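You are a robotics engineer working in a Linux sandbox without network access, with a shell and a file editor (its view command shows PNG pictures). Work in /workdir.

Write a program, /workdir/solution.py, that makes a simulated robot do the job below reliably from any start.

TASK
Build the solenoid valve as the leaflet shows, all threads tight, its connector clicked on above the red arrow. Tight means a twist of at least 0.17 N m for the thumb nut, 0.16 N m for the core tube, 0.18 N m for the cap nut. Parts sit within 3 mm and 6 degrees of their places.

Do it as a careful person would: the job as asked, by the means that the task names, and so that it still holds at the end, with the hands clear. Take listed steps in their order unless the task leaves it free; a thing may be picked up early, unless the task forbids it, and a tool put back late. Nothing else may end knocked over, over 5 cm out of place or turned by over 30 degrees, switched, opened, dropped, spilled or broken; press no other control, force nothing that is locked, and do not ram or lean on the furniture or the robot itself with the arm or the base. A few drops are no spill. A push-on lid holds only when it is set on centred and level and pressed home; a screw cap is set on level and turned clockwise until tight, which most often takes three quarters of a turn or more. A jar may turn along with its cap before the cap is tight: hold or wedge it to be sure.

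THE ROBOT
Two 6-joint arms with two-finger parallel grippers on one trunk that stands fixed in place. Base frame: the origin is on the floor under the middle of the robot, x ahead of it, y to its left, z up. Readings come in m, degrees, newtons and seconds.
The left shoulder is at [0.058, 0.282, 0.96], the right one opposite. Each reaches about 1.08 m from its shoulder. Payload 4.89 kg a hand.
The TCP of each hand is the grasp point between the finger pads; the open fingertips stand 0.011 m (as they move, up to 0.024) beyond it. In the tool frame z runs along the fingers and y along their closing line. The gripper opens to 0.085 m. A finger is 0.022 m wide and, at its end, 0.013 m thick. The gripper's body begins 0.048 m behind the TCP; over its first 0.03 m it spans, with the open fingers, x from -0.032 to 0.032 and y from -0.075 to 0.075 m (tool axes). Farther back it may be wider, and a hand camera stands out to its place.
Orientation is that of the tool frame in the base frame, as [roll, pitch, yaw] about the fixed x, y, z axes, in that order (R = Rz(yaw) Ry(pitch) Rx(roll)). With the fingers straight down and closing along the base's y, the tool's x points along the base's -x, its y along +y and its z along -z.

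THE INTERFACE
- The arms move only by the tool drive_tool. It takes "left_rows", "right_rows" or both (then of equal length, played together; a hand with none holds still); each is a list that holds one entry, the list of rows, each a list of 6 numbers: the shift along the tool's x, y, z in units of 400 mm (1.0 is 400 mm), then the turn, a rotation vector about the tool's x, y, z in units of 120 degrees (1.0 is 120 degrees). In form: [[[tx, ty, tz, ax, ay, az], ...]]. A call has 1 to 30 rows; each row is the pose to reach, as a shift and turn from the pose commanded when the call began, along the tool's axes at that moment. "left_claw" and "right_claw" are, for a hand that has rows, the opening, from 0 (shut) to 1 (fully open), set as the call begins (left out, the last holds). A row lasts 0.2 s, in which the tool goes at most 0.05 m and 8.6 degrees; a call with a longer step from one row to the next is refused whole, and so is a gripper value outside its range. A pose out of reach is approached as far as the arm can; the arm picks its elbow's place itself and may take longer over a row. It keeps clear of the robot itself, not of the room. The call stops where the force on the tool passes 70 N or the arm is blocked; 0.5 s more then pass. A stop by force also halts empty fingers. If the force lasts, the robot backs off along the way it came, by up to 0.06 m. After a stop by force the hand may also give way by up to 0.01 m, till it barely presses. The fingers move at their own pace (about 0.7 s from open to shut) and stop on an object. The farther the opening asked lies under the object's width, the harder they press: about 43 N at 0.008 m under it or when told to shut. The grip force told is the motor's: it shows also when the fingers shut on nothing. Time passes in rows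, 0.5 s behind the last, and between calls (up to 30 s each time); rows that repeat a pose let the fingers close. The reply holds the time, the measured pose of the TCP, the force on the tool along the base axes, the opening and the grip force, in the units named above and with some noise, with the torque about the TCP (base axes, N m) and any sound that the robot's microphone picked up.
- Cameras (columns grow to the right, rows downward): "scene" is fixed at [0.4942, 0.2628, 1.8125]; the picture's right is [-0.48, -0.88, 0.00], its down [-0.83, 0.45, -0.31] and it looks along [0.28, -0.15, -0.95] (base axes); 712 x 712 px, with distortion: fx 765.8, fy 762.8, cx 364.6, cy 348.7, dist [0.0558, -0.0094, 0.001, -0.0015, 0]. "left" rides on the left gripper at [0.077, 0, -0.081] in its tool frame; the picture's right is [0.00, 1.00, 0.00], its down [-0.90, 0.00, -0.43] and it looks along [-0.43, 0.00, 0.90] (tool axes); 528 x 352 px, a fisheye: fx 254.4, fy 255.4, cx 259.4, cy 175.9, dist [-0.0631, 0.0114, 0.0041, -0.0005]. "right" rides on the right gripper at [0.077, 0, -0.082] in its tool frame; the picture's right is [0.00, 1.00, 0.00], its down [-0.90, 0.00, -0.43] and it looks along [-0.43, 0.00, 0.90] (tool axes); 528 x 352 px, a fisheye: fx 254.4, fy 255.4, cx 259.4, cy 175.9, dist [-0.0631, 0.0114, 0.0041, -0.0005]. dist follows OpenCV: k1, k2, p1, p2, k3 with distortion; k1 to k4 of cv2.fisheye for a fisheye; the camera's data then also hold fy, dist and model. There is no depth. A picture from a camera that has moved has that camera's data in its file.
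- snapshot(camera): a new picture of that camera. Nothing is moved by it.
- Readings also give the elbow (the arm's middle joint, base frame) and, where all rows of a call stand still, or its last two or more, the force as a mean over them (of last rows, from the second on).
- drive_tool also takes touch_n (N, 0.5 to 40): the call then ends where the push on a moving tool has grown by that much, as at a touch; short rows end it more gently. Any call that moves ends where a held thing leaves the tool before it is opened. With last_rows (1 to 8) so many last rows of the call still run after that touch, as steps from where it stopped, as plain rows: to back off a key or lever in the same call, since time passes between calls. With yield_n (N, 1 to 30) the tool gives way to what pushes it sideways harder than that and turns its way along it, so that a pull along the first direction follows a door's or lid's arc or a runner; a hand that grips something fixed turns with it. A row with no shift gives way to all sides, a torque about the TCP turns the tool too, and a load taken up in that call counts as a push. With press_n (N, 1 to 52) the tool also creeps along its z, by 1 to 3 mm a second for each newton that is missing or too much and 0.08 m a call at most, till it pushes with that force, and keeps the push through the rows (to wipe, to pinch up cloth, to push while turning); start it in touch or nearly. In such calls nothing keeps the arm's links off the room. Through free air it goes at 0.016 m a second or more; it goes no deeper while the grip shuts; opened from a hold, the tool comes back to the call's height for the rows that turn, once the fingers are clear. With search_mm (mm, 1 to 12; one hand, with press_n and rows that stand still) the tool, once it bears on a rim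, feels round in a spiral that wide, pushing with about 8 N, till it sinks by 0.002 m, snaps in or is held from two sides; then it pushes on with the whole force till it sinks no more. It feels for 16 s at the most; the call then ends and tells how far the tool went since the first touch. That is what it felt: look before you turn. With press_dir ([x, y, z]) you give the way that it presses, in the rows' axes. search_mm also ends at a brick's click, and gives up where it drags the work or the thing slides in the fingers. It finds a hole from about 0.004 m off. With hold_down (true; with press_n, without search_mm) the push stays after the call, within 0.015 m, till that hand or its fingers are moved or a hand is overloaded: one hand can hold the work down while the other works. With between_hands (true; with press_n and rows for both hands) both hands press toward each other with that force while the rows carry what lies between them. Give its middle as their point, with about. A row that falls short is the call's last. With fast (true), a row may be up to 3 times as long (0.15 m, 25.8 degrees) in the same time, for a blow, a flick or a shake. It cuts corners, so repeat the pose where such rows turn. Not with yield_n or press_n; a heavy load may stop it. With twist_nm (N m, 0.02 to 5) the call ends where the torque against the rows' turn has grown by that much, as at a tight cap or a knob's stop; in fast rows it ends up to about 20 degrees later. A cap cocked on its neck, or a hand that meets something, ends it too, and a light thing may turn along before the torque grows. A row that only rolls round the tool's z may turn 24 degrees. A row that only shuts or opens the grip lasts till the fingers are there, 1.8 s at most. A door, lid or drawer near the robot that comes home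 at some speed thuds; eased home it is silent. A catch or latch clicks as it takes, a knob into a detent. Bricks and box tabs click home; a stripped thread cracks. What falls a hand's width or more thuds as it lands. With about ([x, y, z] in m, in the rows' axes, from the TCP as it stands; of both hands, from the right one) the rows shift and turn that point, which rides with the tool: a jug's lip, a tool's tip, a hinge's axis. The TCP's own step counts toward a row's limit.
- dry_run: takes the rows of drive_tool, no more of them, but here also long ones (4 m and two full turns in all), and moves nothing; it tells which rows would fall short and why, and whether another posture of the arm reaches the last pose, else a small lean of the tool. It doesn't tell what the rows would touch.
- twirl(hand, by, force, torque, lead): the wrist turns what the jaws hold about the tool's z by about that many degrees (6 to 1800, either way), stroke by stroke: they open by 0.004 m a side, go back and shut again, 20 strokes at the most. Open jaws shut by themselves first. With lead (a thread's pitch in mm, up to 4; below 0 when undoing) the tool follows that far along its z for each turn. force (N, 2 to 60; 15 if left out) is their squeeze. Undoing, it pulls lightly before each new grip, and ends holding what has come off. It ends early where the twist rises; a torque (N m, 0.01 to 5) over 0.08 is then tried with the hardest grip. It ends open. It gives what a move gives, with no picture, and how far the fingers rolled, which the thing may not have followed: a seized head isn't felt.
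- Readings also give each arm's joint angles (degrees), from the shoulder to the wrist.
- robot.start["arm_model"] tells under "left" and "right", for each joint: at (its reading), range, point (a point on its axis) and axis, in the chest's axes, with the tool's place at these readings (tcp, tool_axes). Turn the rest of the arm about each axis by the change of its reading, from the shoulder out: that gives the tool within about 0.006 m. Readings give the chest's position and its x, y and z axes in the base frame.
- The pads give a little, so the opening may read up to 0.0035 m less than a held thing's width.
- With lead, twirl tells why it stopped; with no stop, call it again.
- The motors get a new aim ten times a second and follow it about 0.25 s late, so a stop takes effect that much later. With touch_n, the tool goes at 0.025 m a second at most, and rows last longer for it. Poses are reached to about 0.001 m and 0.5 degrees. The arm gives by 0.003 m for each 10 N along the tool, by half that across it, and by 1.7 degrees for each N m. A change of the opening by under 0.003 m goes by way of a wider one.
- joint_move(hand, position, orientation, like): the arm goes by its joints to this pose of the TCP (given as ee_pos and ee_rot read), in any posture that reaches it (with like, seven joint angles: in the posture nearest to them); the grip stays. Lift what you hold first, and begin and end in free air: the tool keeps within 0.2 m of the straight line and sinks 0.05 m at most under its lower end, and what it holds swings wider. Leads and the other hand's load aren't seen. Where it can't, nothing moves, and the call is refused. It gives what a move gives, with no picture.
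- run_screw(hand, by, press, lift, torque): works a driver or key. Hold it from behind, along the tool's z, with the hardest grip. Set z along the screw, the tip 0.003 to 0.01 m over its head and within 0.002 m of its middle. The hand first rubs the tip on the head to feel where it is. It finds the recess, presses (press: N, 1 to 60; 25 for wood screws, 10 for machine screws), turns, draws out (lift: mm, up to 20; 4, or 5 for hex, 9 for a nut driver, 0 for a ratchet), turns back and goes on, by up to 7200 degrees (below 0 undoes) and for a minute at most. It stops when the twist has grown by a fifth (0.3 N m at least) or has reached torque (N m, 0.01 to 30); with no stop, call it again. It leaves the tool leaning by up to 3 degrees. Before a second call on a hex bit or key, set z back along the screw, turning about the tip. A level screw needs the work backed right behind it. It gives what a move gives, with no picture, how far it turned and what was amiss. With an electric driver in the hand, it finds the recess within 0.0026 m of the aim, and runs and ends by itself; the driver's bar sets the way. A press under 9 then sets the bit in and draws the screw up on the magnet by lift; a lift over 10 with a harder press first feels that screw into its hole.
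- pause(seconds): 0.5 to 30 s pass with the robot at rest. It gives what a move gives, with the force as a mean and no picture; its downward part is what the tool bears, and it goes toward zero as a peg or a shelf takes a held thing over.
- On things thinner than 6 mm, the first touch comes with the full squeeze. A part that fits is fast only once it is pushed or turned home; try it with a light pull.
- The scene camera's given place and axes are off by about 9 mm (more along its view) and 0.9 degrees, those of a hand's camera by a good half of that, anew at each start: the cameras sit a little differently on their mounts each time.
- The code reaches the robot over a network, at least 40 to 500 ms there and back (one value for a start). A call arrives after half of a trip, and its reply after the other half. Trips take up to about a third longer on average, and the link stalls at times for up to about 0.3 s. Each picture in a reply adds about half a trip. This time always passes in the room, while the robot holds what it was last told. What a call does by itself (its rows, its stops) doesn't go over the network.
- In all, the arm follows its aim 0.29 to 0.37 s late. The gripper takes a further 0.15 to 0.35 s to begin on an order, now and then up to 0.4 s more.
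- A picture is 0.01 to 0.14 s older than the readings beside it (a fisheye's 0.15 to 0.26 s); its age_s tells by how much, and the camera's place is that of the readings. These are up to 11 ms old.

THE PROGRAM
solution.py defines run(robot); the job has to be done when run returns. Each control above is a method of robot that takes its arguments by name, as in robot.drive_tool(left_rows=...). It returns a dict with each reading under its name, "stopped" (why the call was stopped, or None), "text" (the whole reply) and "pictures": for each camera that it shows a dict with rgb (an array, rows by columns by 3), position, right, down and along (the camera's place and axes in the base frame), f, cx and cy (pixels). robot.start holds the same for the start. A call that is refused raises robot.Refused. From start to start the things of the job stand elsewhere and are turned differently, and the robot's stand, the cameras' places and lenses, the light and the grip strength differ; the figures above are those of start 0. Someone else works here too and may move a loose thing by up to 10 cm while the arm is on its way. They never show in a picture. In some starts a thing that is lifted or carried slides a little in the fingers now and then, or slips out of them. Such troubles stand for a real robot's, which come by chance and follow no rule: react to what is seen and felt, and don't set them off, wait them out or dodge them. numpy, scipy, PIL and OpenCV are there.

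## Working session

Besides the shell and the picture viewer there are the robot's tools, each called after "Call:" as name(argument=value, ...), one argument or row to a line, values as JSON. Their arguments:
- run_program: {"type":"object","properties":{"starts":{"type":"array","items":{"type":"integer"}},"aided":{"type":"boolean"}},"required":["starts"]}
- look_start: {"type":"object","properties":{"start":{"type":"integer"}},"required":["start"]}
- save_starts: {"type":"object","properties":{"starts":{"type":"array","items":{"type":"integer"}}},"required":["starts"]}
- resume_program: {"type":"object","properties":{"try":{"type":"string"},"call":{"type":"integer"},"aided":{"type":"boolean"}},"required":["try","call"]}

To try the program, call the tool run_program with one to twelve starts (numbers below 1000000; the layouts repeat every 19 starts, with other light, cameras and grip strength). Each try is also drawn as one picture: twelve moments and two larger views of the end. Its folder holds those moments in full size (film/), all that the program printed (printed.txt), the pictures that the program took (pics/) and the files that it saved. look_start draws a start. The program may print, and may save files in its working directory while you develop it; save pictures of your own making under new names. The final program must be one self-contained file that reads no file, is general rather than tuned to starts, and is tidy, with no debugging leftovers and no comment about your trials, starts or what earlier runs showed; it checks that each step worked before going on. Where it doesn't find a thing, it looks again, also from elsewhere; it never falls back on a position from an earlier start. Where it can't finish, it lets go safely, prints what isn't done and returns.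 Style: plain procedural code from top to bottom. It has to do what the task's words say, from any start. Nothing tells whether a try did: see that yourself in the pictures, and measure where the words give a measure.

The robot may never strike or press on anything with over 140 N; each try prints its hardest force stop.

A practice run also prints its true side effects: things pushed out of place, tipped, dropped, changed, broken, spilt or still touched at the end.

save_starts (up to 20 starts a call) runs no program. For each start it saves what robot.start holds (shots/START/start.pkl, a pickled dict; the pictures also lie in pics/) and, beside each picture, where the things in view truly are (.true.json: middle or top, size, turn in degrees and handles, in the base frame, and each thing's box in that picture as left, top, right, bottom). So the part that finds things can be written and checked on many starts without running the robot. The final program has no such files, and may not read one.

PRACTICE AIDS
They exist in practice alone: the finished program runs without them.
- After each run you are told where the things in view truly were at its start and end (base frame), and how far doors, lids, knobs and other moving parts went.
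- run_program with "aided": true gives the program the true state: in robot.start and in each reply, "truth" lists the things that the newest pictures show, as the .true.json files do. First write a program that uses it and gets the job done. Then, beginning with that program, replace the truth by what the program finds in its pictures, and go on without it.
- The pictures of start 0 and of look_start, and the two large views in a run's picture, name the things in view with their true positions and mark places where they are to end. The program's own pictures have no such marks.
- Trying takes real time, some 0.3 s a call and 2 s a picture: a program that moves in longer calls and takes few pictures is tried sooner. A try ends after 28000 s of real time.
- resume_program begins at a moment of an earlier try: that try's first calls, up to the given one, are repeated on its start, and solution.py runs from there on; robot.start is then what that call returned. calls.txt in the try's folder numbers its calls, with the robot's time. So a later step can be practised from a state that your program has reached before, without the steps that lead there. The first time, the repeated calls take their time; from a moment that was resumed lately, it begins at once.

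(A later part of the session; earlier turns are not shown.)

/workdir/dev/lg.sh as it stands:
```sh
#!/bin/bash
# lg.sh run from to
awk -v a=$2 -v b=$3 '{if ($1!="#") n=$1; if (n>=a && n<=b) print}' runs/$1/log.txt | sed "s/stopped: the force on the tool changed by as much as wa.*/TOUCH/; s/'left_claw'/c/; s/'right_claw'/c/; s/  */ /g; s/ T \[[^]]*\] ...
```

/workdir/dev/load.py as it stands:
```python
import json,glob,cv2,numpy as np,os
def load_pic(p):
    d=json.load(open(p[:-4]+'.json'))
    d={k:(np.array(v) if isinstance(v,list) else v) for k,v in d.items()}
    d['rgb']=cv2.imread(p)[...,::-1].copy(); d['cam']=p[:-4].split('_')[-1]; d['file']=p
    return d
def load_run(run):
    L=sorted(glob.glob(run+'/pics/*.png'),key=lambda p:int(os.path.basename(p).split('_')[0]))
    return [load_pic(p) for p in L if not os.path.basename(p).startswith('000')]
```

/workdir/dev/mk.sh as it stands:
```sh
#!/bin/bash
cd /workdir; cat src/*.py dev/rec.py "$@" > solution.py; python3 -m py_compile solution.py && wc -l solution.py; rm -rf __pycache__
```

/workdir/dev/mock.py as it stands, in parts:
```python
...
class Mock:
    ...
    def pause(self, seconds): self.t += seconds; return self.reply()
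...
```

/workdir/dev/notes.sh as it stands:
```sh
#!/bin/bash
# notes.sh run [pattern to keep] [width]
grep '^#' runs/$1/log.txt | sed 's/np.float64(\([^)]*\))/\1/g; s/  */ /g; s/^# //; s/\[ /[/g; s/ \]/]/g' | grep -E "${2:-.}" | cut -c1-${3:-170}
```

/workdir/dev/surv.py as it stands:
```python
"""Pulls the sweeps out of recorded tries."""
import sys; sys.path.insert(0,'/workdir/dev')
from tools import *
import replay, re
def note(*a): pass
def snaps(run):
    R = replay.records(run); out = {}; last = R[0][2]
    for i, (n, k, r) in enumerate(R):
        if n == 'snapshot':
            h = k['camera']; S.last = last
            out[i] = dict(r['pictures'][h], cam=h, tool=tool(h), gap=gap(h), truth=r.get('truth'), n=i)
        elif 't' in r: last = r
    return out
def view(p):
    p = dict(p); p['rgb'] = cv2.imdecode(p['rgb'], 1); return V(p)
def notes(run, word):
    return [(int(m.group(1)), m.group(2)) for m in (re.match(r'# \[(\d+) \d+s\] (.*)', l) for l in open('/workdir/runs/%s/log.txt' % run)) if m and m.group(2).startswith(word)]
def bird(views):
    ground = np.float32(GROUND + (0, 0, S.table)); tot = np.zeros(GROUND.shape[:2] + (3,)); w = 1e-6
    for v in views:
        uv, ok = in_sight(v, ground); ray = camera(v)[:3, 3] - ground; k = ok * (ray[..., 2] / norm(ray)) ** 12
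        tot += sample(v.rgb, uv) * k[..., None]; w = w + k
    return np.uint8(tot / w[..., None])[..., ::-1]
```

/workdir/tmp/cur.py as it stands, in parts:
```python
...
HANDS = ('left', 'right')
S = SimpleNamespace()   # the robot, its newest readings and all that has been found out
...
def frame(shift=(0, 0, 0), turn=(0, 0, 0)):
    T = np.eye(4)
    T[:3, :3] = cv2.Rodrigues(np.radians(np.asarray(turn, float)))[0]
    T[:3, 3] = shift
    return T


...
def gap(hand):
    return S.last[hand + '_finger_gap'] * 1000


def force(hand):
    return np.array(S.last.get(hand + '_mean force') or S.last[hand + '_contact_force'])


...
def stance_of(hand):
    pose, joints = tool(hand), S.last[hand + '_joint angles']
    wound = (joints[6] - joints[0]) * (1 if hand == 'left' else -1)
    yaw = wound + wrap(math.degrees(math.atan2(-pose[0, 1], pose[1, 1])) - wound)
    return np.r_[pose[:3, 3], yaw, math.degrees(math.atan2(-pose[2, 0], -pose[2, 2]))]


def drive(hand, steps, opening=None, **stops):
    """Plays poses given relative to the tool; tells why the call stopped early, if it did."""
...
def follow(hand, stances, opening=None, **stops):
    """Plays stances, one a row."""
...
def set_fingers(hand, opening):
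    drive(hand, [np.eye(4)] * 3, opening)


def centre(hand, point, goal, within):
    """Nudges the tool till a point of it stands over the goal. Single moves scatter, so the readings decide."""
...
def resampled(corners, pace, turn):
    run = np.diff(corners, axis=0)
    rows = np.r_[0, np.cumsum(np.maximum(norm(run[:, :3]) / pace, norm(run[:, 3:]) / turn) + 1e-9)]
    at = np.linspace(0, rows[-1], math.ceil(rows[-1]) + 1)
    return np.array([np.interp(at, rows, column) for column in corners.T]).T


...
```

```bash
cd /workdir && grep twirl runs/016_start29/log.txt | sed 's/  */ /g' | cut -c1-330 | tail -32; echo; grep twirl runs/016_start20/log.txt | sed 's/  */ /g'| cut -c1-330 | tail -12; dev/notes.sh 016_start29 held; dev/notes.sh 016_start20 held
```

```text
196 599.2 twirl l {'by': 360, 'lead': 1.0, 'torque': 0.26} -> [821.3 -6.4 825.4] [-179.9, 0.3, 9.7] F [0.16, -0.1, 0.05] T [0.02, 0.02, -0.02] g 37.7 0.1 fingers rolled: 360.0 | strokes: 3 
201 637.8 twirl l {'by': 360, 'lead': 1.0, 'torque': 0.26} -> [821. -6.2 826. ] [179.8, 0.1, 9.6] F [0.2, 0.07, 0.03] T [0.0, 0.01, -0.02] g 37.7 0.1 fingers rolled: 360.0 | strokes: 3 
202 668.1 twirl l {'by': 360, 'lead': 1.0, 'torque': 0.26} -> [821.5 -6.3 824.8] [-179.8, -0.1, 9.4] F [-0.08, -0.03, 0.07] T [0.02, -0.01, 0.01] g 37.7 0.1 fingers rolled: 360.0 | strokes: 3 
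205 702.0 twirl l {'by': 360, 'lead': 1.0, 'torque': 0.26} -> [822.2 -5.5 825.7] [-180.0, -0.1, 9.3] F [0.0, -0.09, -0.08] T [-0.01, -0.01, 0.01] g 37.7 0.1 fingers rolled: 360.0 | strokes: 3 
208 736.4 twirl l {'by': 360, 'lead': 1.0, 'torque': 0.26} -> [821.5 -6.1 825.2] [179.7, 0.0, 9.3] F [0.33, -0.1, 0.11] T [0.0, -0.03, -0.04] g 37.7 0.0 fingers rolled: 360.0 | strokes: 3 
211 770.0 twirl l {'by': 360, 'lead': 1.0, 'torque': 0.26} -> [820.9 -6.2 826. ] [179.7, 0.2, 9.3] F [0.22, -0.06, 0.17] T [-0.01, 0.0, 0.01] g 37.7 0.0 fingers rolled: 360.0 | strokes: 3 
212 814.1 twirl l {'by': 360, 'lead': 1.0, 'torque': 0.26} -> [821.8 -6.1 824.7] [179.8, 0.9, 8.9] F [-0.05, -0.01, 0.16] T [-0.01, 0.02, -0.01] g 36.9 0.0 fingers rolled: 360.0 | strokes: 5 
217 865.8 twirl l {'by': 360, 'lead': 1.0, 'torque': 0.26} -> [821. -6.3 826.9] [-179.8, 0.6, 8.3] F [-0.14, -0.09, -0.02] T [0.02, 0.01, 0.05] g 38.2 0.0 fingers rolled: 360.0 | strokes: 5 
218 909.0 twirl l {'by': 360, 'lead': 1.0, 'torque': 0.26} -> [821.1 -6.3 826.4] [-179.8, 0.5, 8.3] F [0.11, 0.09, -0.15] T [0.01, 0.02, 0.0] g 38.2 0.0 fingers rolled: 360.0 | strokes: 5 
221 950.7 twirl l {'by': 360, 'lead': 1.0, 'torque': 0.26} -> [821.7 -6.9 826.5] [179.8, -1.0, 138.2] F [-0.1, -0.14, 0.04] T [-0.02, 0.03, 0.02] g 38.1 0.1 fingers rolled: 229.0 | strokes: 4 | stopped: the twist at the wrist rose to the torque asked for 
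252 1083.6 twirl r {'by': 360, 'lead': 1.0, 'torque': 0.26} -> [ 839.5 -100.5 826.1] [179.7, 0.0, -160.2] F [0.09, 0.21, -0.14] T [-0.02, 0.04, 0.0] g 37.6 0.1 fingers rolled: 360.0 | strokes: 4 
254 1116.0 twirl r {'by': 360, 'lead': 1.0, 'torque': 0.26} -> [ 839.2 -100.6 827.7] [179.4, -0.2, -160.2] F [-0.01, -0.15, -0.1] T [-0.02, 0.01, -0.02] g 37.6 0.1 fingers rolled: 360.0 | strokes: 4 
255 1146.6 twirl r {'by': 360, 'lead': 1.0, 'torque': 0.26} -> [ 839.4 -100.7 826.8] [179.3, -0.2, -160.4] F [-0.08, -0.15, -0.01] T [0.0, 0.04, 0.01] g 37.6 0.0 fingers rolled: 360.0 | strokes: 4 
256 1177.3 twirl r {'by': 360, 'lead': 1.0, 'torque': 0.26} -> [ 839.6 -100.6 824.9] [179.0, -0.2, -160.7] F [0.02, 0.22, 0.13] T [-0.04, -0.04, 0.04] g 37.6 0.1 fingers rolled: 360.0 | strokes: 4 
258 1209.7 twirl r {'by': 360, 'lead': 1.0, 'torque': 0.26} -> [ 839.7 -100.6 826.7] [178.7, -0.6, -160.5] F [-0.02, 0.12, -0.09] T [-0.02, 0.0, 0.0] g 37.6 0.0 fingers rolled: 360.0 | strokes: 4 
262 1247.2 twirl r {'by': 360, 'lead': 1.0, 'torque': 0.26} -> [ 839.4 -100.8 827.5] [178.6, -0.2, -160.7] F [0.11, 0.06, -0.14] T [-0.02, 0.01, 0.0] g 37.6 0.0 fingers rolled: 360.0 | strokes: 4 
263 1280.4 twirl r {'by': 360, 'lead': 1.0, 'torque': 0.26} -> [839.6 -99.9 827.4] [-179.4, -0.9, 78.9] F [0.55, 0.12, -0.14] T [0.0, -0.03, 0.0] g 37.2 0.1 fingers rolled: 360.0 | strokes: 5 
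265 1328.5 twirl r {'by': 360, 'lead': 1.0, 'torque': 0.26} -> [ 839.7 -100.9 827.3] [179.1, 1.0, -100.8] F [-0.08, 0.0, -0.19] T [0.03, -0.01, -0.02] g 38.5 0.0 fingers rolled: 360.0 | strokes: 5 
268 1360.2 twirl r {'by': 360, 'lead': 1.0, 'torque': 0.26} -> [ 839.2 -100.6 827.2] [-179.5, -1.3, 79.3] F [-0.07, 0.08, -0.03] T [-0.01, 0.0, -0.01] g 38.5 0.2 fingers rolled: 360.0 | strokes: 3 
269 1394.4 twirl r {'by': 360, 'lead': 1.0, 'torque': 0.26} -> [ 839.4 -100.2 827. ] [-179.4, -1.4, 79.3] F [0.21, 0.22, 0.03] T [-0.01, -0.03, 0.01] g 38.5 0.1 fingers rolled: 360.0 | strokes: 3 
270 1435.9 twirl r {'by': 360, 'lead': 1.0, 'torque': 0.26} -> [ 839.5 -100.2 827.1] [-179.2, -1.5, 80.2] F [0.08, 0.07, 0.07] T [0.01, 0.01, -0.03] g 38.2 0.0 fingers rolled: 360.0 | strokes: 5 
271 1469.7 twirl r {'by': 360, 'lead': 1.0, 'torque': 0.26} -> [ 839.5 -101.7 827. ] [-179.1, -1.7, 80.1] F [-0.09, -0.2, -0.14] T [-0.04, 0.01, 0.0] g 38.2 0.0 fingers rolled: 360.0 | strokes: 3 
274 1519.0 twirl r {'by': 360, 'lead': 1.0, 'torque': 0.26} -> [ 839.5 -100.4 827.3] [178.7, 1.6, -100.0] F [-0.04, -0.02, 0.13] T [0.02, 0.02, 0.02] g 38.2 0.0 fingers rolled: 360.0 | strokes: 5 
323 1735.4 twirl r {'by': 360, 'lead': 1.0, 'torque': 0.26} -> [ 839.5 -100.3 827.4] [-179.6, 0.3, -163.0] F [-0.12, 0.09, -0.04] T [-0.03, 0.01, -0.01] g 37.8 0.1 fingers rolled: 360.0 | strokes: 4 
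324 1766.7 twirl r {'by': 360, 'lead': 1.0, 'torque': 0.26} -> [ 839.3 -100.5 826.7] [179.9, 0.5, 111.4] F [-0.08, 0.13, 0.01] T [0.0, 0.01, -0.03] g 37.8 0.0 fingers rolled: 225.0 | strokes: 4 | stopped: it turns too hard, or the strokes slip, at about 0.20 N m 
372 1979.7 twirl r {'by': 360, 'lead': 1.0, 'torque': 0.26} -> [ 839.2 -100.8 827.1] [-179.9, -0.1, 110.4] F [-0.01, -0.16, -0.16] T [-0.02, 0.01, -0.01] g 38.3 0.1 fingers rolled: 225.0 | strokes: 4 | stopped: it turns too hard, or the strokes slip, at about 0.22 N m 

431 1647.5 twirl l {'by': 360, 'lead': 1.0, 'torque': 0.26} -> [869.6 144.3 824.7] [-179.0, -1.3, 170.6] F [0.2, -0.22, -0.03] T [0.06, -0.02, -0.02] g 37.5 0.1 fingers rolled: 360.0 | strokes: 4 
436 1670.6 twirl l {'by': 360, 'lead': 1.0, 'torque': 0.26} -> [868.8 145.2 827.6] [-178.9, -0.7, 136.5] F [-0.06, 0.06, 0.13] T [-0.01, -0.01, 0.01] g 37.5 0.1 fingers rolled: 18.0 | strokes: 2 | stopped: the twist at the wrist rose to the torque asked for 
518 1944.3 twirl l {'by': 360, 'lead': 1.0, 'torque': 0.26} -> [825. 125.9 853.3] [-179.9, -0.3, 140.0] F [0.01, -0.33, -0.1] T [-0.01, -0.02, -0.03] g 29.1 0.0 fingers rolled: 360.0 | strokes: 4 
520 1977.1 twirl l {'by': 360, 'lead': 1.0, 'torque': 0.26} -> [824.2 126.5 852.4] [-179.8, -0.5, 140.0] F [-0.12, -0.17, -0.16] T [0.03, 0.0, 0.01] g 29.1 0.0 fingers rolled: 360.0 | strokes: 4 
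523 2011.7 twirl l {'by': 360, 'lead': 1.0, 'torque': 0.26} -> [824.5 126.1 853.6] [-179.9, -0.8, 140.4] F [0.2, -0.31, -0.05] T [0.02, -0.01, -0.02] g 29.1 0.0 fingers rolled: 360.0 | strokes: 4 
525 2044.5 twirl l {'by': 360, 'lead': 1.0, 'torque': 0.26} -> [824.6 126.3 853.2] [-179.9, -1.2, 140.4] F [-0.09, -0.03, -0.07] T [-0.02, 0.04, 0.02] g 29.1 0.0 fingers rolled: 360.0 | strokes: 4 
528 2101.5 twirl l {'by': 360, 'lead': 1.0, 'torque': 0.26} -> [823.9 126.6 854.8] [-179.2, -1.1, 131.4] F [-0.1, -0.19, 0.15] T [0.01, -0.03, -0.01] g 29.1 0.0 fingers rolled: 360.0 | strokes: 7 
530 2146.5 twirl l {'by': 360, 'lead': 1.0, 'torque': 0.26} -> [824. 125.9 854.2] [-178.2, 0.5, 69.2] F [-0.23, -0.66, -0.13] T [0.03, -0.01, -0.04] g 29.1 0.2 fingers rolled: 360.0 | strokes: 6 
533 2197.1 twirl l {'by': 360, 'lead': 1.0, 'torque': 0.26} -> [824.7 126.3 854.9] [179.0, -0.5, -112.1] F [-0.62, -0.66, 0.06] T [-0.01, -0.02, 0.01] g 29.1 0.0 fingers rolled: 360.0 | strokes: 5 
536 2224.9 twirl l {'by': 360, 'lead': 1.0, 'torque': 0.26} -> [824.2 123.9 854. ] [-178.3, 0.2, 68.0] F [-1.49, -0.46, 0.2] T [0.02, 0.0, 0.0] g 29.1 0.1 fingers rolled: 360.0 | strokes: 3 
541 2278.5 twirl l {'by': 360, 'lead': 1.0, 'torque': 0.26} -> [824.9 126. 853.8] [178.9, -0.1, -113.2] F [-0.63, -0.28, 0.07] T [0.0, -0.03, -0.03] g 29.1 0.2 fingers rolled: 360.0 | strokes: 5 
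545 2308.9 twirl l {'by': 360, 'lead': 1.0, 'torque': 0.26} -> [824.5 125.1 854.7] [-178.7, 0.1, 66.7] F [-1.0, -0.32, 0.07] T [-0.02, -0.01, 0.0] g 29.1 0.0 fingers rolled: 360.0 | strokes: 3 
[71 208s] held valve body [0.44 0. 32.39] 55.8 17.4 
[98 275s] held strainer [0.45 0. 33.51] 17.0 20.5 
[122 353s] held diaphragm [0.38 0. 32.09] 12.0 17.5 
[141 415s] held large spring [0.73 0. 28.21] 16.5 14.6 
[161 476s] held bonnet [-0.07 0. 33.31] 35.4 18.9 
[182 541s] held thumb nut [0.24 0. 34.51] 24.9 17.0 
[232 990s] held thumb nut [0.24 0. 34.01] 24.8 18.3 
[243 1029s] held thumb nut [-0.61 0. 34.39] 24.3 16.9 
[76 180s] held strainer [-1.1 0. 34.25] 18.0 23.9 
[94 230s] held diaphragm [2.04 0. 32.34] 11.9 21.4 
[115 285s] held large spring [1.23 0. 28.04] 16.1 17.9 
[135 340s] held bonnet [-1.59 0. 33.35] 35.8 21.8 
[137 344s] TROUBLE bonnet the left hand was stopped: stopped in row 8 (left hand): the held thing left the tool; the commanded pose is now the measured one 
[184 515s] held bonnet [0.25 0. 32.15] 35.8 20.9 
[255 752s] held thumb nut [-0.09 0. 33.95] 24.5 20.2 
[314 1081s] held thumb nut [0.35 0. 34.95] 24.7 21.6 
[316 1086s] TROUBLE thumb nut the left hand was stopped: stopped in row 12 (left hand): the held thing left the tool; the commanded pose is now the measured one 
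[362 1251s] held thumb nut [0.38 0. 33.15] 15.2 0.3 
[410 1421s] held thumb nut [-0.4 0. 34.45] 24.8 22.0 
[449 1703s] held plunger [0.54 0. 34.15] 14.1 19.2 
[471 1779s] held small spring [0.84 0. 25.82] 11.4 19.7 
[483 1817s] held small spring [0. 0. 25.45] 11.3 20.0 
[500 1866s] held core tube [-0.78 0. 49.54] 19.0 19.2 
```

```bash
cd /workdir && for r in 22 27 32; do echo == $r; grep twirl runs/016_start$r/log.txt | grep stopped | sed 's/  */ /g' | cut -c1-400; dev/notes.sh 016_start$r held | head -13 | awk '{printf "%s ", $NF}'; echo; done; ls runs/016_start20; cat runs/016_start20/printed.txt | head -30
```

```text
== 22
248 797.5 twirl l {'by': 360, 'lead': 1.0, 'torque': 0.26} -> [799. 221.9 826.5] [178.1, 0.8, 118.2] F [0.09, 0.01, -0.07] T [0.02, -0.02, 0.02] g 37.6 0.1 fingers rolled: 7.0 | strokes: 2 | stopped: the twist at the wrist rose to the torque asked for 
290 1082.3 twirl l {'by': 360, 'lead': 1.0, 'torque': 0.26} -> [800.8 125.5 826.7] [179.7, -0.1, 170.2] F [0.11, 0.03, 0.15] T [0.0, -0.02, -0.04] g 37.6 0.1 fingers rolled: 17.0 | strokes: 2 | stopped: the twist at the wrist rose to the torque asked for 
427 1638.8 twirl l {'by': 360, 'lead': 1.0, 'torque': 0.26} -> [800.6 173.2 852.3] [180.0, 0.2, 36.2] F [-0.03, 0.06, -0.03] T [0.04, 0.02, 0.0] g 28.7 0.1 fingers rolled: 345.0 | strokes: 4 | stopped: the twist at the wrist rose to the torque asked for 
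598 2392.1 twirl l {'by': 360, 'lead': 1.0, 'torque': 0.26} -> [800.6 173.9 890.8] [-177.9, 0.4, 171.3] F [0.07, 0.02, 0.07] T [0.0, 0.03, -0.04] g 41.2 0.0 fingers rolled: 331.0 | strokes: 5 | stopped: the twist at the wrist rose to the torque asked for 
39.2 30.6 26.4 34.6 33.3 32.3 30.7 30.5 31.5 31.5 31.1 33.5 34.7 
== 27
209 854.3 twirl l {'by': 360, 'lead': 1.0, 'torque': 0.26} -> [757.1 41.2 826.9] [-179.8, 0.3, 170.2] F [0.13, -0.02, -0.1] T [-0.01, 0.03, 0.01] g 38.0 0.1 fingers rolled: 9.0 | strokes: 2 | stopped: the twist at the wrist rose to the torque asked for 
247 1156.4 twirl r {'by': 360, 'lead': 1.0, 'torque': 0.26} -> [775. -53.4 827.8] [-178.5, -0.6, 176.8] F [-0.08, 0.13, -0.19] T [0.02, 0.0, -0.02] g 37.6 0.0 fingers rolled: 9.0 | strokes: 2 | stopped: the twist at the wrist rose to the torque asked for 
318 1477.5 twirl r {'by': 360, 'lead': 1.0, 'torque': 0.26} -> [766.3 -6.3 852.8] [180.0, -0.2, 77.6] F [0.08, -0.09, -0.03] T [-0.01, -0.02, 0.0] g 30.1 0.1 fingers rolled: 332.0 | strokes: 4 | stopped: the twist at the wrist rose to the torque asked for 
401 1920.8 twirl r {'by': 360, 'lead': 1.0, 'torque': 0.26} -> [766.4 -5.4 893.1] [-179.0, 1.6, 144.7] F [0.07, 0.18, 0.01] T [-0.02, 0.04, 0.02] g 42.4 0.0 fingers rolled: 20.0 | strokes: 2 | stopped: the twist at the wrist rose to the torque asked for 
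29.9 26.7 24.8 24.6 24.2 26.3 27.0 25.8 24.9 23.9 23.4 26.0 25.4 
== 32
308 1262.8 twirl l {'by': 360, 'lead': 1.0, 'torque': 0.26} -> [787.3 12.7 826.5] [-179.8, 0.3, 173.0] F [-0.13, 0.12, 0.05] T [0.01, -0.01, 0.01] g 37.6 0.0 fingers rolled: 8.0 | strokes: 2 | stopped: the twist at the wrist rose to the torque asked for 
359 1616.1 twirl r {'by': 360, 'lead': 1.0, 'torque': 0.26} -> [875.7 -25.1 827.5] [-177.4, 3.1, 173.6] F [-0.17, -0.09, -0.09] T [0.0, 0.0, 0.01] g 37.7 0.1 fingers rolled: 18.0 | strokes: 2 | stopped: the twist at the wrist rose to the torque asked for 
439 1996.3 twirl r {'by': 360, 'lead': 1.0, 'torque': 0.26} -> [832.2 -7.8 853.1] [180.0, 0.1, 161.5] F [0.0, -0.08, -0.01] T [-0.01, 0.02, 0.0] g 28.7 0.0 fingers rolled: 0.0 | strokes: 2 | stopped: the twist at the wrist rose to the torque asked for 
564 2589.2 twirl r {'by': 360, 'lead': 1.0, 'torque': 0.26} -> [832.2 -6. 894.1] [179.9, 0.6, -118.6] F [-0.01, 0.01, -0.06] T [0.02, 0.03, -0.01] g 41.6 0.1 fingers rolled: 7.0 | strokes: 2 | stopped: the twist at the wrist rose to the torque asked for 
26.9 26.7 27.2 24.9 21.1 27.5 0.1 26.4 25.0 24.5 25.4 25.5 25.5 
calls.pkl
calls.txt
film
film.png
log.txt
pics
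printed.txt
solution.py
While setting down: the bonnet is not in the fingers
While setting down: the thumb nut is not in the fingers
Not done: core tube, coil, coil ring, cap nut, connector
```

```bash
cd /workdir && dev/lg.sh 016_start29 158 172 190; echo; dev/lg.sh 016_start22 160 172 190; grep -h "claw': 0.0[,}]" runs/*/log.txt | cut -c1-200 | head
```

```text
158 464.7 snap l 
# [158 465s] examined bonnet 0.6 [] 
# [158 465s] found bonnet [746.35 180.76 739.09] -123.2 0 <true [747. 181. 740.] yaw 57 tilt 0>
# [158 465s] plan bonnet build left [746.35 180.76 771.67 -70. 0. ] -25.53 None 
159 470.4 l {c: 0.544} 5 [-0.9 0.4 14. -0.1 0.2 -0.1] -> [746.5 180.8 785.7] [-179.9, 0.2, 109.9] F [0.53, -0.12, -0.23] g 46.2 0.1 cpu 1.7
160 472.9 l {'touch_n': 5} 4 [ 0. 0. 14. 0. 0. 0.] -> [746.2 180.9 772.3] [-179.9, 0.2, 109.9] F [-0.5, 0.1, -0.7] g 46.2 0.2 
161 475.7 l {c: 0.308} 3 [0. 0. 0. 0. 0. 0.] -> [746.2 180.9 772.4] [-179.9, 0.2, 109.8] F [0.41, 0.06, 0.29] g 35.4 18.9 
# [161 476s] held bonnet [-0.07 0. 33.31] 35.4 18.9 
162 475.7 snap l 
163 483.4 l 22 [-249.4 -0.9 -84.6 -0.2 0.2 -44.7] -> [830.8 -55.1 856.2] [179.6, 0.2, 154.5] F [0.0, 0.1, -4.7] g 35.4 19.4 
164 483.4 snap l 
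# [164 483s] hold bonnet slid 0.0 alike 0.71 0.72 fit [ 0.29 0.05 -0.78] yaw 0.2 <true [831. -55. 823.] yaw 102 tilt 0>
# [164 483s] valve [-0.37 0.18] yaw -0.44 sup 0.61 
165 487.4 l 3 [0. 0. 0. 0. 0. 0.5] -> [831.8 -54.2 856.7] [179.6, -0.4, 154.0] F [0.7, -0.1, -3.7] g 35.4 19.2 
166 489.6 l 3 [ 1.7 -0.7 0. 0. 0. 0. ] -> [829.6 -54.5 856.3] [179.6, -0.4, 154.0] F [-0.4, 0.5, -4.2] g 35.4 19.2 
167 494.9 l {'touch_n': 3} 18 [-0.1 -0.1 21.4 0. 0. 0. ] -> [829.6 -54.7 834.6] [179.6, -0.4, 154.0] F [0.6, -0.4, -5.4] g 35.4 19.5 
168 497.1 l 3 [-0. 0.4 0. 0. 0. 0. ] -> [829.4 -53.9 834.2] [179.6, -0.3, 154.0] F [-0.1, 0.0, -4.8] g 35.4 19.4 
169 499.4 l 3 [-0.3 0.1 -0. 0. 0. 0. ] -> [829.8 -53.9 834.3] [179.6, -0.4, 154.0] F [0.0, 0.3, -5.2] g 35.4 18.6 
170 505.1 l {'touch_n': 3} 22 [-0.2 -0.2 26. 0. 0. 0. ] -> [830.1 -54.4 812.9] [179.6, -0.4, 154.0] F [-0.5, 0.5, -4.4] g 35.4 19.3 stopped in row 21 (left hand): the force on the tool chang
# [170 505s] down bonnet aimed [-0.13 0.15] at [ 0.17 -0.35] over stop 0.6 [-0.5 0.5 -4.4] True 
171 507.7 l {c: 0.522} 3 [0. 0. 0. 0. 0. 0.] -> [830.2 -54.4 813. ] [179.6, -0.3, 154.0] F [0.15, 0.41, -1.01] g 44.3 0.1 
172 511.7 l {c: 1.0} 10 [ 4.8 -8.6 -22. 0.3 -0.4 41.6] -> [821.6 -59.4 834.9] [-179.8, 0.2, 112.5] F [-0.21, 0.07, 0.0] g 85.3 0.1 

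160 397.4 l {'press_n': 3} 4 [ 0.8 -1.3 0. 0. 0. 0. ] -> [800.1 174.5 816. ] [179.9, 0.1, -99.6] F [-3.8, 6.6, -2.2] g 35.0 33.6 
161 399.6 l {'press_n': 3} 4 [-0.8 0.2 0. 0. 0. 0. ] -> [800.1 174.5 816. ] [179.9, 0.1, -99.6] F [-2.9, 7.6, -1.9] g 35.0 34.2 
162 401.9 l {'press_n': 3} 4 [ 1.6 0.1 -0. 0. 0. 0. ] -> [800. 174.4 816. ] [-180.0, 0.2, -99.6] F [-2.8, 9.8, -1.4] g 35.0 34.1 
163 404.2 l {'press_n': 3} 4 [-0.4 -1.5 0. 0. 0. 0. ] -> [800.3 174.4 816. ] [179.6, 0.2, -99.6] F [-6.8, 9.7, -3.3] g 35.0 33.9 
164 406.6 l {'press_n': 3} 4 [-0. 1.2 0. 0. 0. 0. ] -> [800.2 174.4 816. ] [179.8, 0.3, -99.7] F [-4.8, 9.9, -1.7] g 35.0 34.5 
165 409.0 l {'press_n': 3} 4 [ 1.7 -1.1 -0. 0. 0. 0. ] -> [800.2 174.2 816. ] [179.7, 0.6, -99.7] F [-5.2, 15.5, -0.7] g 35.0 33.8 
166 411.3 l {'press_n': 3} 4 [-1.3 -0.5 0. 0. 0. 0. ] -> [800.3 174.2 816.1] [179.6, 0.5, -99.7] F [-6.9, 10.1, -3.3] g 35.0 33.8 
167 415.9 l 15 [ -0.4 0.3 -41.8 0. 0. 0. ] -> [801.7 170.7 858.2] [-179.7, 0.0, -99.2] F [-0.1, 0.5, -5.1] g 35.0 33.9 
168 415.9 snap l 
# [168 416s] hold bonnet slid 0.0 alike 0.46 0.46 fit [-0.49 -0.17 1.95] yaw 1.3 <true [801. 169. 818.] yaw 92 tilt 6>
# [168 416s] valve [ 0.09 -0.64] yaw -0.03 sup 0.47 
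169 419.9 l 3 [0. 0. 0. 0. 0. 1.3] -> [801.9 170.6 858.6] [-179.7, 0.0, -100.5] F [0.0, 0.1, -4.3] g 35.0 33.7 
170 422.1 l 3 [-3.2 2.4 -0. 0. 0. 0. ] -> [800.5 173.8 857.7] [-179.7, 0.0, -100.5] F [0.0, 0.1, -4.9] g 35.0 34.2 
171 427.5 l {'touch_n': 3} 19 [ 0. 0.1 22.8 0. 0. 0. ] -> [800.1 173.8 834.6] [-179.7, 0.0, -100.6] F [-0.6, -1.8, -4.9] g 35.0 33.4 
172 429.6 l 3 [-0.3 0.1 -0. 0. 0. 0. ] -> [799.8 174.1 834.9] [-179.7, -0.1, -100.6] F [-0.4, -0.8, -3.5] g 35.0 33.9 
```

```bash
cd /workdir && for r in 015_start0 015_start2 015_start13 015_start16; do echo == $r; dev/notes.sh $r held | cut -c1-100 | head -6; done; grep -h -E "claw': 0(\.0+)?[,}]" runs/*/log.txt | cut -c1-250 | head; grep -l -E "_claw.{0,3}0(\.0)?[,}]" runs/*/calls.txt | head; head -5 runs/015_start0/calls.txt | cut -c1-200
```

```text
== 015_start0
[76 199s] held strainer [0.14 0. 35.85] 17.8 42.4 
[85 222s] searched [-0.54 1.57] over stop 0.2 [0.38 0.69 6.64] stopped in row 12 (left hand): it san
[99 244s] held diaphragm [-0.75 0. 31.04] 12.1 35.7 
[118 278s] held large spring [-0.58 0. 27.35] 16.5 28.5 
[138 331s] held bonnet [0.01 0. 32.85] 35.9 39.6 
[160 372s] held thumb nut [0.78 0. 35.44] 24.4 34.5 
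== 015_start2
[75 192s] held strainer [-0.29 0. 34.3] 18.2 22.9 
[81 210s] searched [-2.02 2.1] over stop 1.5 [-0.28 0.45 6.45] stopped in row 12 (left hand): it san
[82 218s] searched [-2.14 -0.04] over stop 1.5 [-0.94 0.27 6.9] stopped in row 12 (left hand): it sa
[107 262s] held diaphragm [-0.3 0. 32.83] 12.2 18.8 
== 015_start13
[165 401s] held valve body [-6.62 0. 29.71] 56.1 37.7 
[189 468s] held valve body [-1.06 0. 40.14] 56.1 37.4 
== 015_start16
[142 370s] held strainer [12.64 0. 35.07] 17.9 24.2 
1 3.0 s drive_tool
2 6.4 s drive_tool
3 6.5 s snapshot
4 10.0 s drive_tool
5 14.1 s drive_tool
```

```bash
cd /workdir && ls runs/016_start20/pics | sed -n '1,3p;$p'; ls runs/016_start20/pics | wc -l; cat dev/peek.py; dev/lg.sh 016_start20 494 519 150 | cut -c1-150; grep -n "snap" runs/016_start20/log.txt | awk -F'[: ]' '$2>575 && $2<595' | head
```

```text
000_left.json
000_left.png
000_right.json
699_left.png
422
"""peek.py run n n n ...: crops round the TCP of these snapshots"""
import sys; sys.path.insert(0,'/workdir/dev')
from surv import *
def peek(run, ns, half=45, ahead=25, n=380):
    P = snaps(run); out = []
    for k in ns:
        v = view(P[k]); out.append(draw(v, None, v.tool, (0, 0, ahead), half, n, text='%s %d' % (run, k)))
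    return out
if __name__ == '__main__':
    ims = []
    for a in sys.argv[1:]:
        run, ns = a.split(':'); ims += peek(run, map(int, ns.split(',')))
    sheet(ims, min(4, len(ims)))
494 1851.1 l {c: 1.0} 11 [ -74.5 -216.5 20.3 -0.1 -0. -7.2] -> [697.1 -74.7 858. ] [179.7, 0.0, 130.1] F [-0.49, -0.6, 0.08] g 85.2 0.2 
495 1851.1 snap l 
496 1855.0 l {c: 0.645} 6 [-41.7 9.4 20. 0.3 -0. 0.1] -> [729.5 -99.7 837.7] [-179.6, 0.1, 130.1] F [0.11, -0.3, 0.21] g 55.5 0.1 
497 1855.0 snap l 
# [497 1855s] examined core tube 0.41 [0.17] 
# [497 1855s] found core tube [ 730.71 -101.46 739.55] -0.0 0 <true [ 731. -101. 740.] yaw -75 tilt 0>
# [497 1855s] plan core tube build left [ 730.71 -101.46 788.74 -50. 0. ] -40.0 None 
498 1860.1 l {c: 0.351} 5 [-2.1 -0.1 14. -0.4 0.1 0.1] -> [ 730.8 -101.3 823.7] [179.6, -0.1, 130.1] F [0.27, -0.03, -0.18] g 30.5 0.1 cpu 1.3
499 1863.2 l {'touch_n': 5} 8 [-0.1 -0.2 35. 0. 0. 0. ] -> [ 730.2 -100.9 789. ] [179.6, -0.1, 130.1] F [0.0, 0.4, 0.7] g 30.5 0.0 
500 1865.8 l {c: 0.115} 3 [0. 0. 0. 0. 0. 0.] -> [ 730.3 -100.9 789.1] [179.6, -0.1, 130.1] F [0.21, 0.28, 0.1] g 19.0 19.2 
# [500 1866s] held core tube [-0.78 0. 49.54] 19.0 19.2 
501 1865.8 snap l 
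502 1873.5 l 23 [ 114.3 218.8 -132.6 0.4 -0.1 -9.9] -> [824.7 127. 921.5] [-179.8, 0.0, 139.7] F [-0.3, 0.5, -0.9] g 19.0 19.5 
503 1873.5 snap l 
# [503 1874s] hold core tube slid 0.0 alike 0.58 0.58 fit [-0.27 -0.35 -0.89] yaw -0.0 <true [826. 126. 872.] yaw -66 tilt 0>
# [503 1874s] valve [0.19 0.05] yaw 0.26 sup 0.57 
504 1878.2 l 3 [ 1.5 -0.5 0. 0. 0. 0. ] -> [823.5 127.8 922.2] [-179.8, 0.0, 139.7] F [0.5, -0.2, -1.4] g 19.0 19.5 
505 1883.3 l {'touch_n': 3} 18 [ 0. 0.1 21.8 0. 0. 0. ] -> [823.9 126.9 900.5] [-179.8, 0.0, 139.7] F [-0.1, 0.6, -1.0] g 19.0 19.7 
506 1885.5 l 3 [ 0.6 0.1 -0. 0. 0. 0. ] -> [823.9 126.9 900.6] [-179.8, 0.0, 139.7] F [-0.8, 0.9, -1.6] g 19.0 19.4 
507 1887.6 l 3 [ 0.6 0.1 -0. 0. 0. 0. ] -> [823.3 127. 900.8] [-179.8, 0.0, 139.7] F [-0.1, -0.5, -1.3] g 19.0 19.6 
508 1889.7 l 3 [ 0.3 0.3 -0. 0. 0. 0. ] -> [823.1 128.4 901.4] [-179.8, 0.0, 139.7] F [0.0, 0.5, -1.2] g 19.0 19.9 
509 1891.8 l 3 [-0.4 -0.3 0. 0. 0. 0. ] -> [823.1 127.5 901.1] [-179.8, 0.0, 139.7] F [-0.1, 0.6, -0.6] g 19.0 19.3 
510 1898.9 l {'touch_n': 3} 30 [ 0. 0.2 49.9 0. 0. 0. ] -> [823.3 127.1 855.5] [-179.8, 0.1, 139.7] F [1.5, 0.4, -1.8] g 19.0 19.1 stopped in row 29 (
# [510 1899s] down core tube aimed [-0.14 -0.14] at [ 0.12 -0.59] over stop 0.3 [ 1.5 0.4 -1.8] True 
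511 1901.5 l {c: 0.329} 3 [0. 0. 0. 0. 0. 0.] -> [822.9 128.1 855.4] [-179.8, 0.1, 139.7] F [0.02, -0.37, -0.51] g 28.6 0.0 
512 1903.4 l {'touch_n': 6} 2 [0. 0. 1.8 0. 0. 0. ] -> [822.9 128.1 853.4] [-179.8, 0.1, 139.7] F [0.1, -0.4, 0.1] g 28.6 0.0 
513 1905.4 l 3 [-1.3 -0.7 0. 0. 0. 0. ] -> [824.4 126.1 854.3] [-179.8, 0.1, 139.7] F [-0.4, 0.4, -0.5] g 28.6 0.1 
514 1907.5 l 3 [ 0.7 -0.1 -0. 0. 0. 0. ] -> [824.3 126.6 854.1] [-179.8, 0.1, 139.7] F [-0.5, -0.8, -0.5] g 28.6 0.1 
515 1909.5 l 3 [ 0.4 -0.3 0. 0. 0. 0. ] -> [822.6 126.5 853.9] [-179.8, 0.1, 139.7] F [-0.3, 1.1, -0.8] g 28.6 0.1 
516 1911.7 l 3 [-0.3 0.5 -0. 0. 0. 0. ] -> [823.1 127.5 854.1] [-179.8, 0.1, 139.7] F [-0.4, -0.4, -0.6] g 28.6 0.1 
517 1913.7 l 3 [-0.5 -0.2 0. 0. 0. 0. ] -> [823.2 127. 853.9] [-179.8, 0.1, 139.7] F [-0.1, -0.2, 0.2] g 28.6 0.1 
518 1944.3 twirl l {'by': 360, 'lead': 1.0, 'torque': 0.26} -> [825. 125.9 853.3] [-179.9, -0.3, 140.0] F [0.01, -0.33, -0.1] g 29.1 0.0 fingers rolle
519 1946.4 l 3 [ 1.7 -0.3 0. 0. 0. 0. ] -> [823.6 126.6 853.6] [-179.9, -0.3, 140.0] F [0.4, 0.2, -0.4] g 29.1 0.0 
760:577 2399.6 snap r 
768:580 2440.8 snap l 
770:582 2447.0 snap l 
772:584 2453.1 snap l 
774:586 2459.2 snap l 
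778:588 2466.8 snap l 
780:590 2473.0 snap l 
785:593 2484.6 snap l 
```

```bash
cd /workdir && OMP_NUM_THREADS=1 python3 dev/peek.py 016_start20:495,497,501,580,582,588,590 016_start22:429; grep -n "def sheet" -A8 dev/tools.py
```

```text
29:def sheet(ims, cols, path='/workdir/tmp/a.png'):
30-    ims = list(ims)
31-    while len(ims) % cols: ims.append(ims[0] * 0)
32-    cv2.imwrite(path, np.vstack([np.hstack(ims[i:i + cols]) for i in range(0, len(ims), cols)]))
33-def views_of(run):
34-    out = []
35-    with open(glob.glob('/workdir/runs/%s*/views.pkl' % run)[0], 'rb') as f:
36-        while True:
37-            try: p = pickle.load(f)
```

View /workdir/tmp/a.png

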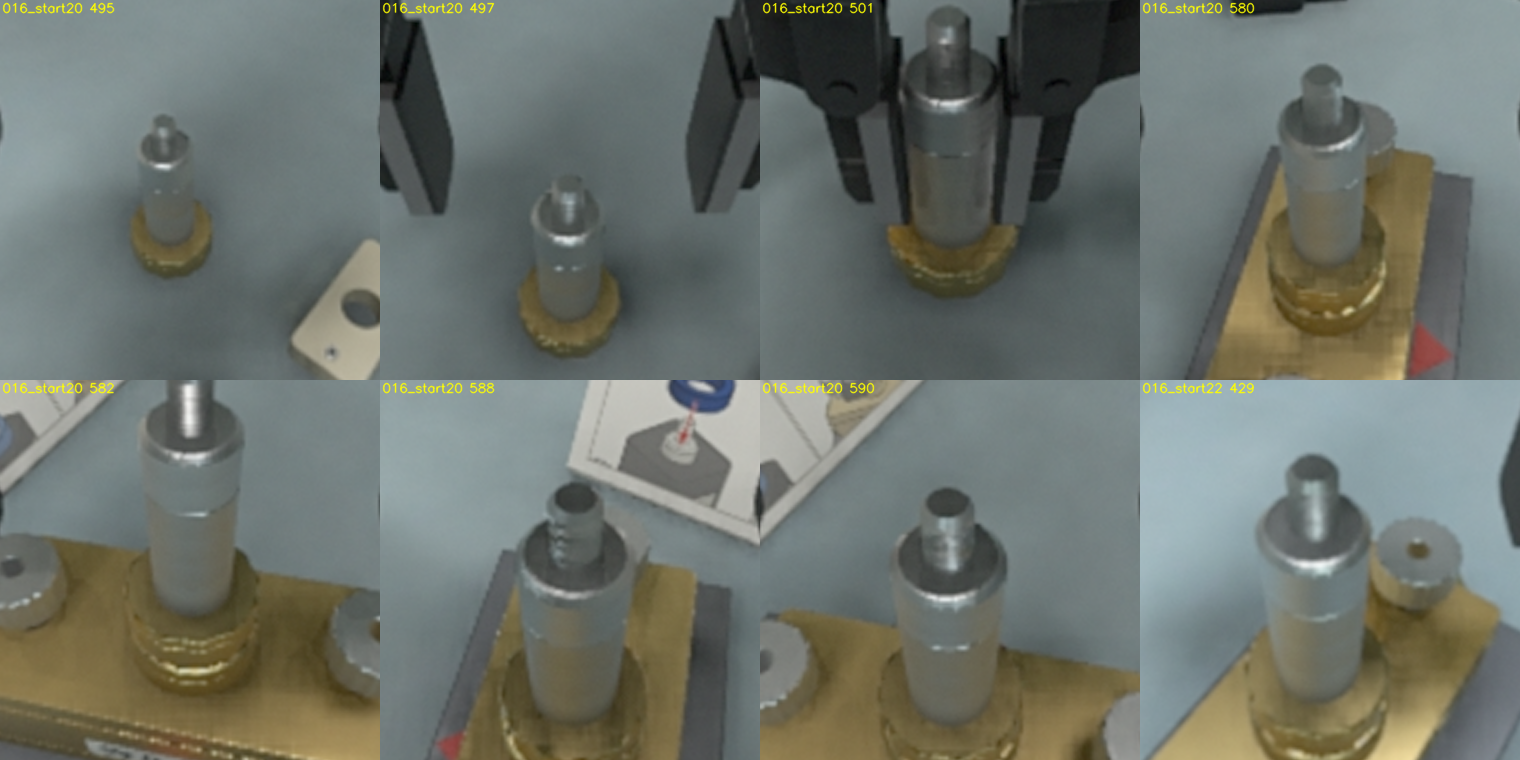

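```bash
cd /workdir && cat > tmp/x1.py <<'EOF'
def _run(robot):
    chest = np.array(robot.start['chest position'])
    vars(S).update(robot=robot, last=robot.start, table=740, held=dict.fromkeys(HANDS))
    hand = 'left'
    def torque(n=5):
        out = []
        for _ in range(n):
            S.last = robot.pause(seconds=0.5); out.append(S.last[hand + '_wrist_torque'][2])
        return np.array(out)
    def goto(x, y, z, yaw, opening):
        follow(hand, np.vstack([resampled(np.array([stance_of(hand), (x, y, z, yaw, 0)]), 8, 7)[1:], [(x, y, z, yaw, 0)] * 2]), opening)
        centre(hand, np.zeros(3), np.array([x, y]), 0.5)
    def turn(by, pace, **kw):
        y0 = stance_of(hand)[3]
        r = drive(hand, [frame(turn=(0, 0, a)) for a in np.arange(pace, by + 0.01, pace)], **kw)
        t0 = S.last[hand + '_wrist_torque'][2]
        print('turn', by, pace, kw, 'went %.1f' % (y0 - stance_of(hand)[3]), 'T', t0, torque(4), 'F', force(hand), 'g', gap(hand), S.last[hand + '_finger_force'], (r or '')[:90])
    print(stance_of(hand))
    x, y = 824.0, 126.3
    goto(x, y, 854, 66, 44)
    print('free', torque(8))
    set_fingers(hand, 0); print('tube', gap(hand), S.last[hand + '_finger_force'], torque(4))
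    turn(10, 1); turn(20, 2); turn(40, 5)
    for t in (0.12, 0.16, 0.2):
        set_fingers(hand, 28); goto(x, y, 854, 66, 28); set_fingers(hand, 0); turn(40, 2, twist_nm=t)
    set_fingers(hand, 44)
    for t in (0.2, 0.24, 0.28, 0.28):
        set_fingers(hand, 43); goto(x, y, 740 + 67.5 + 23.3, 51, 43)
        set_fingers(hand, 0); print('collar', gap(hand), S.last[hand + '_finger_force'], force(hand))
        turn(40, 2, twist_nm=t)
    set_fingers(hand, 43)
    goto(x, y, 920, 66, 43)
    x, y = 869.2, 144.3
    goto(x, y, 920, 51, 34)
    for t in (0.16, 0.2, 0.24, 0.28, 0.34):
        set_fingers(hand, 34); goto(x, y, 740 + 60 + 23.5, 31, 34)
        set_fingers(hand, 0); print('nut', gap(hand), S.last[hand + '_finger_force'], force(hand))
        turn(20, 1, twist_nm=t)
    set_fingers(hand, 34); goto(x, y, 920, 31, 34)
EOF
dev/mk.sh tmp/x1.py
```

```text
1551 solution.py
```

Call:
resume_program(
  try="016_start20",
  call=546,
)

```text
start 20: the program ran to its end; ended at 2057 s after 154 calls; force stops 0; side effects: none; picture: runs/017_start20/film.png
truly, at the start (base frame, m): valve body middle [0.825, 0.127, 0.77], turned -159.0 degrees; strainer middle [0.87, 0.237, 0.748], turned -88.0 degrees; diaphragm middle [0.841, 0.305, 0.748], turned 101.0 degrees; large spring middle [0.761, 0.287, 0.748], turned -103.0 degrees; valve bonnet middle [0.826, 0.466, 0.755], turned 20.0 degrees; plunger middle [0.642, 0.194, 0.759], turned -19.0 degrees; small spring middle [0.801, -0.159, 0.747], turned 91.0 degrees; valve coil middle [0.652, -0.016, 0.761], turned -141.0 degrees; coil ring middle [0.848, -0.287, 0.744], turned -96.0 degrees; thumb nut middle [0.7, 0.392, 0.751], turned -27.0 degrees; thumb nut middle [0.793, -0.116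, 0.751], turned -27.0 degrees; core tube middle [0.731, -0.101, 0.777], turned -75.0 degrees; cap nut middle [0.719, -0.409, 0.747], turned 93.0 degrees; connector middle [0.666, -0.222, 0.755], turned 19.0 degrees
truly, at the end (base frame, m): valve body middle [0.824, 0.127, 0.77], turned -160.0 degrees; strainer middle [0.823, 0.127, 0.764], turned -97.0 degrees; diaphragm middle [0.823, 0.127, 0.782], turned 110.0 degrees; valve bonnet middle [0.824, 0.127, 0.795], turned 20.0 degrees; plunger middle [0.667, 0.193, 0.747], turned -96.0 degrees; small spring middle [0.8, -0.157, 0.747], turned 91.0 degrees; valve coil middle [0.652, -0.016, 0.761], turned -141.0 degrees; coil ring middle [0.848, -0.287, 0.744], turned -96.0 degrees; thumb nut middle [0.7, 0.392, 0.751], turned -27.0 degrees; thumb nut middle [0.794, -0.115, 0.751], turned -27.0 degrees; core tube middle [0.731, -0.101, 0.777], turned -75.0 degrees; cap nut middle [0.719, -0.409, 0.747], turned 93.0 degrees; connector middle [0.666, -0.222, 0.755], turned 19.0 degrees; leaflet middle [1.051, 0.002, 0.873], turned -87.0 degrees; wire reel middle [1.15, -0.37, 0.78], turned -70.0 degrees
[ 367.6  -77.1 1176.1   40.3   -0.2]
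free [ 0.02  0.   -0.02  0.01  0.    0.   -0.02 -0.03]
tube 0.0 17.4 [-0.01  0.01 -0.01  0.03]
turn 10 1 {} went 9.8 T 0.01 [-0.03  0.01  0.    0.01] F [-0.03 -0.15 -0.08] g 0.0 17.4 
turn 20 2 {} went 20.3 T 0.0 [ 0.01 -0.06 -0.02  0.02] F [ 0.04  0.13 -0.13] g 0.0 17.0 
turn 40 5 {} went 40.1 T 0.0 [-0.02  0.   -0.02  0.  ] F [ 0.04 -0.07  0.07] g 0.0 17.3 
turn 40 2 {'twist_nm': 0.12} went 40.1 T 0.01 [ 0.    0.01 -0.01  0.01] F [-0.06 -0.09  0.15] g 0.1 19.6 
turn 40 2 {'twist_nm': 0.16} went 39.9 T 0.03 [ 0.    0.01 -0.01 -0.01] F [0.08 0.19 0.16] g 0.0 19.3 
turn 40 2 {'twist_nm': 0.2} went 39.9 T -0.03 [0.07 0.   0.02 0.02] F [ 0.16  0.27 -0.19] g 0.0 19.1 
collar 21.9 23.7 [-0.2   0.15  0.25]
turn 40 2 {'twist_nm': 0.2} went 17.6 T -0.03 [-0.05  0.01  0.01  0.08] F [-0.71 -0.44  0.23] g 21.1 23.9 stopped in row 11 (left hand): the torque grew by the amount asked; the commanded pose is 
collar 21.9 23.7 [-1.3   0.81  0.19]
turn 40 2 {'twist_nm': 0.24} went 19.0 T -0.03 [0.07 0.09 0.03 0.  ] F [0.24 0.1  0.12] g 21.5 23.4 stopped in row 11 (left hand): the torque grew by the amount asked; the commanded pose is 
collar 21.8 23.4 [-0.77  0.4  -0.03]
turn 40 2 {'twist_nm': 0.28} went 39.9 T 0.04 [0.07 0.09 0.11 0.02] F [-1.42  2.91  0.6 ] g 21.6 23.5 
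collar 0.0 14.4 [-1.14  0.53  2.95]
turn 40 2 {'twist_nm': 0.28} went 24.2 T 0.0 [-0.01  0.01  0.04 -0.03] F [ 0.28  0.04 -0.07] g 0.0 18.5 stopped in row 14 (left hand): the held thing left the tool; the commanded pose is now the
nut 0.0 18.3 [ 0.13 -0.13  0.52]
turn 20 1 {'twist_nm': 0.16} went 20.2 T 0.01 [-0.02 -0.01 -0.01 -0.01] F [-0.23 -0.12 -0.07] g 0.0 18.2 
nut 0.0 19.3 [-0.06 -0.25  0.96]
turn 20 1 {'twist_nm': 0.2} went 19.7 T 0.04 [ 0.02 -0.02 -0.02  0.  ] F [-0.58  0.15  2.3 ] g 0.0 14.3 
nut 0.0 19.2 [-0.27 -0.02  0.55]
turn 20 1 {'twist_nm': 0.24} went 19.8 T 0.02 [ 0.    0.01 -0.03 -0.02] F [ 0.55 -0.03  2.51] g 0.0 13.7 
nut 0.1 14.4 [-0.14  0.37  0.88]
turn 20 1 {'twist_nm': 0.28} went 1.5 T 0.02 [ 0.02  0.01  0.02 -0.01] F [ 0.05 -0.07  0.14] g 0.1 19.6 stopped in row 4 (left hand): the held thing left the tool; the commanded pose is now the 
nut 0.1 19.7 [-0.23 -0.13  0.13]
turn 20 1 {'twist_nm': 0.34} went 19.7 T 0.06 [-0.01  0.04  0.   -0.02] F [-0.09 -0.17  0.05] g 0.1 18.7
```

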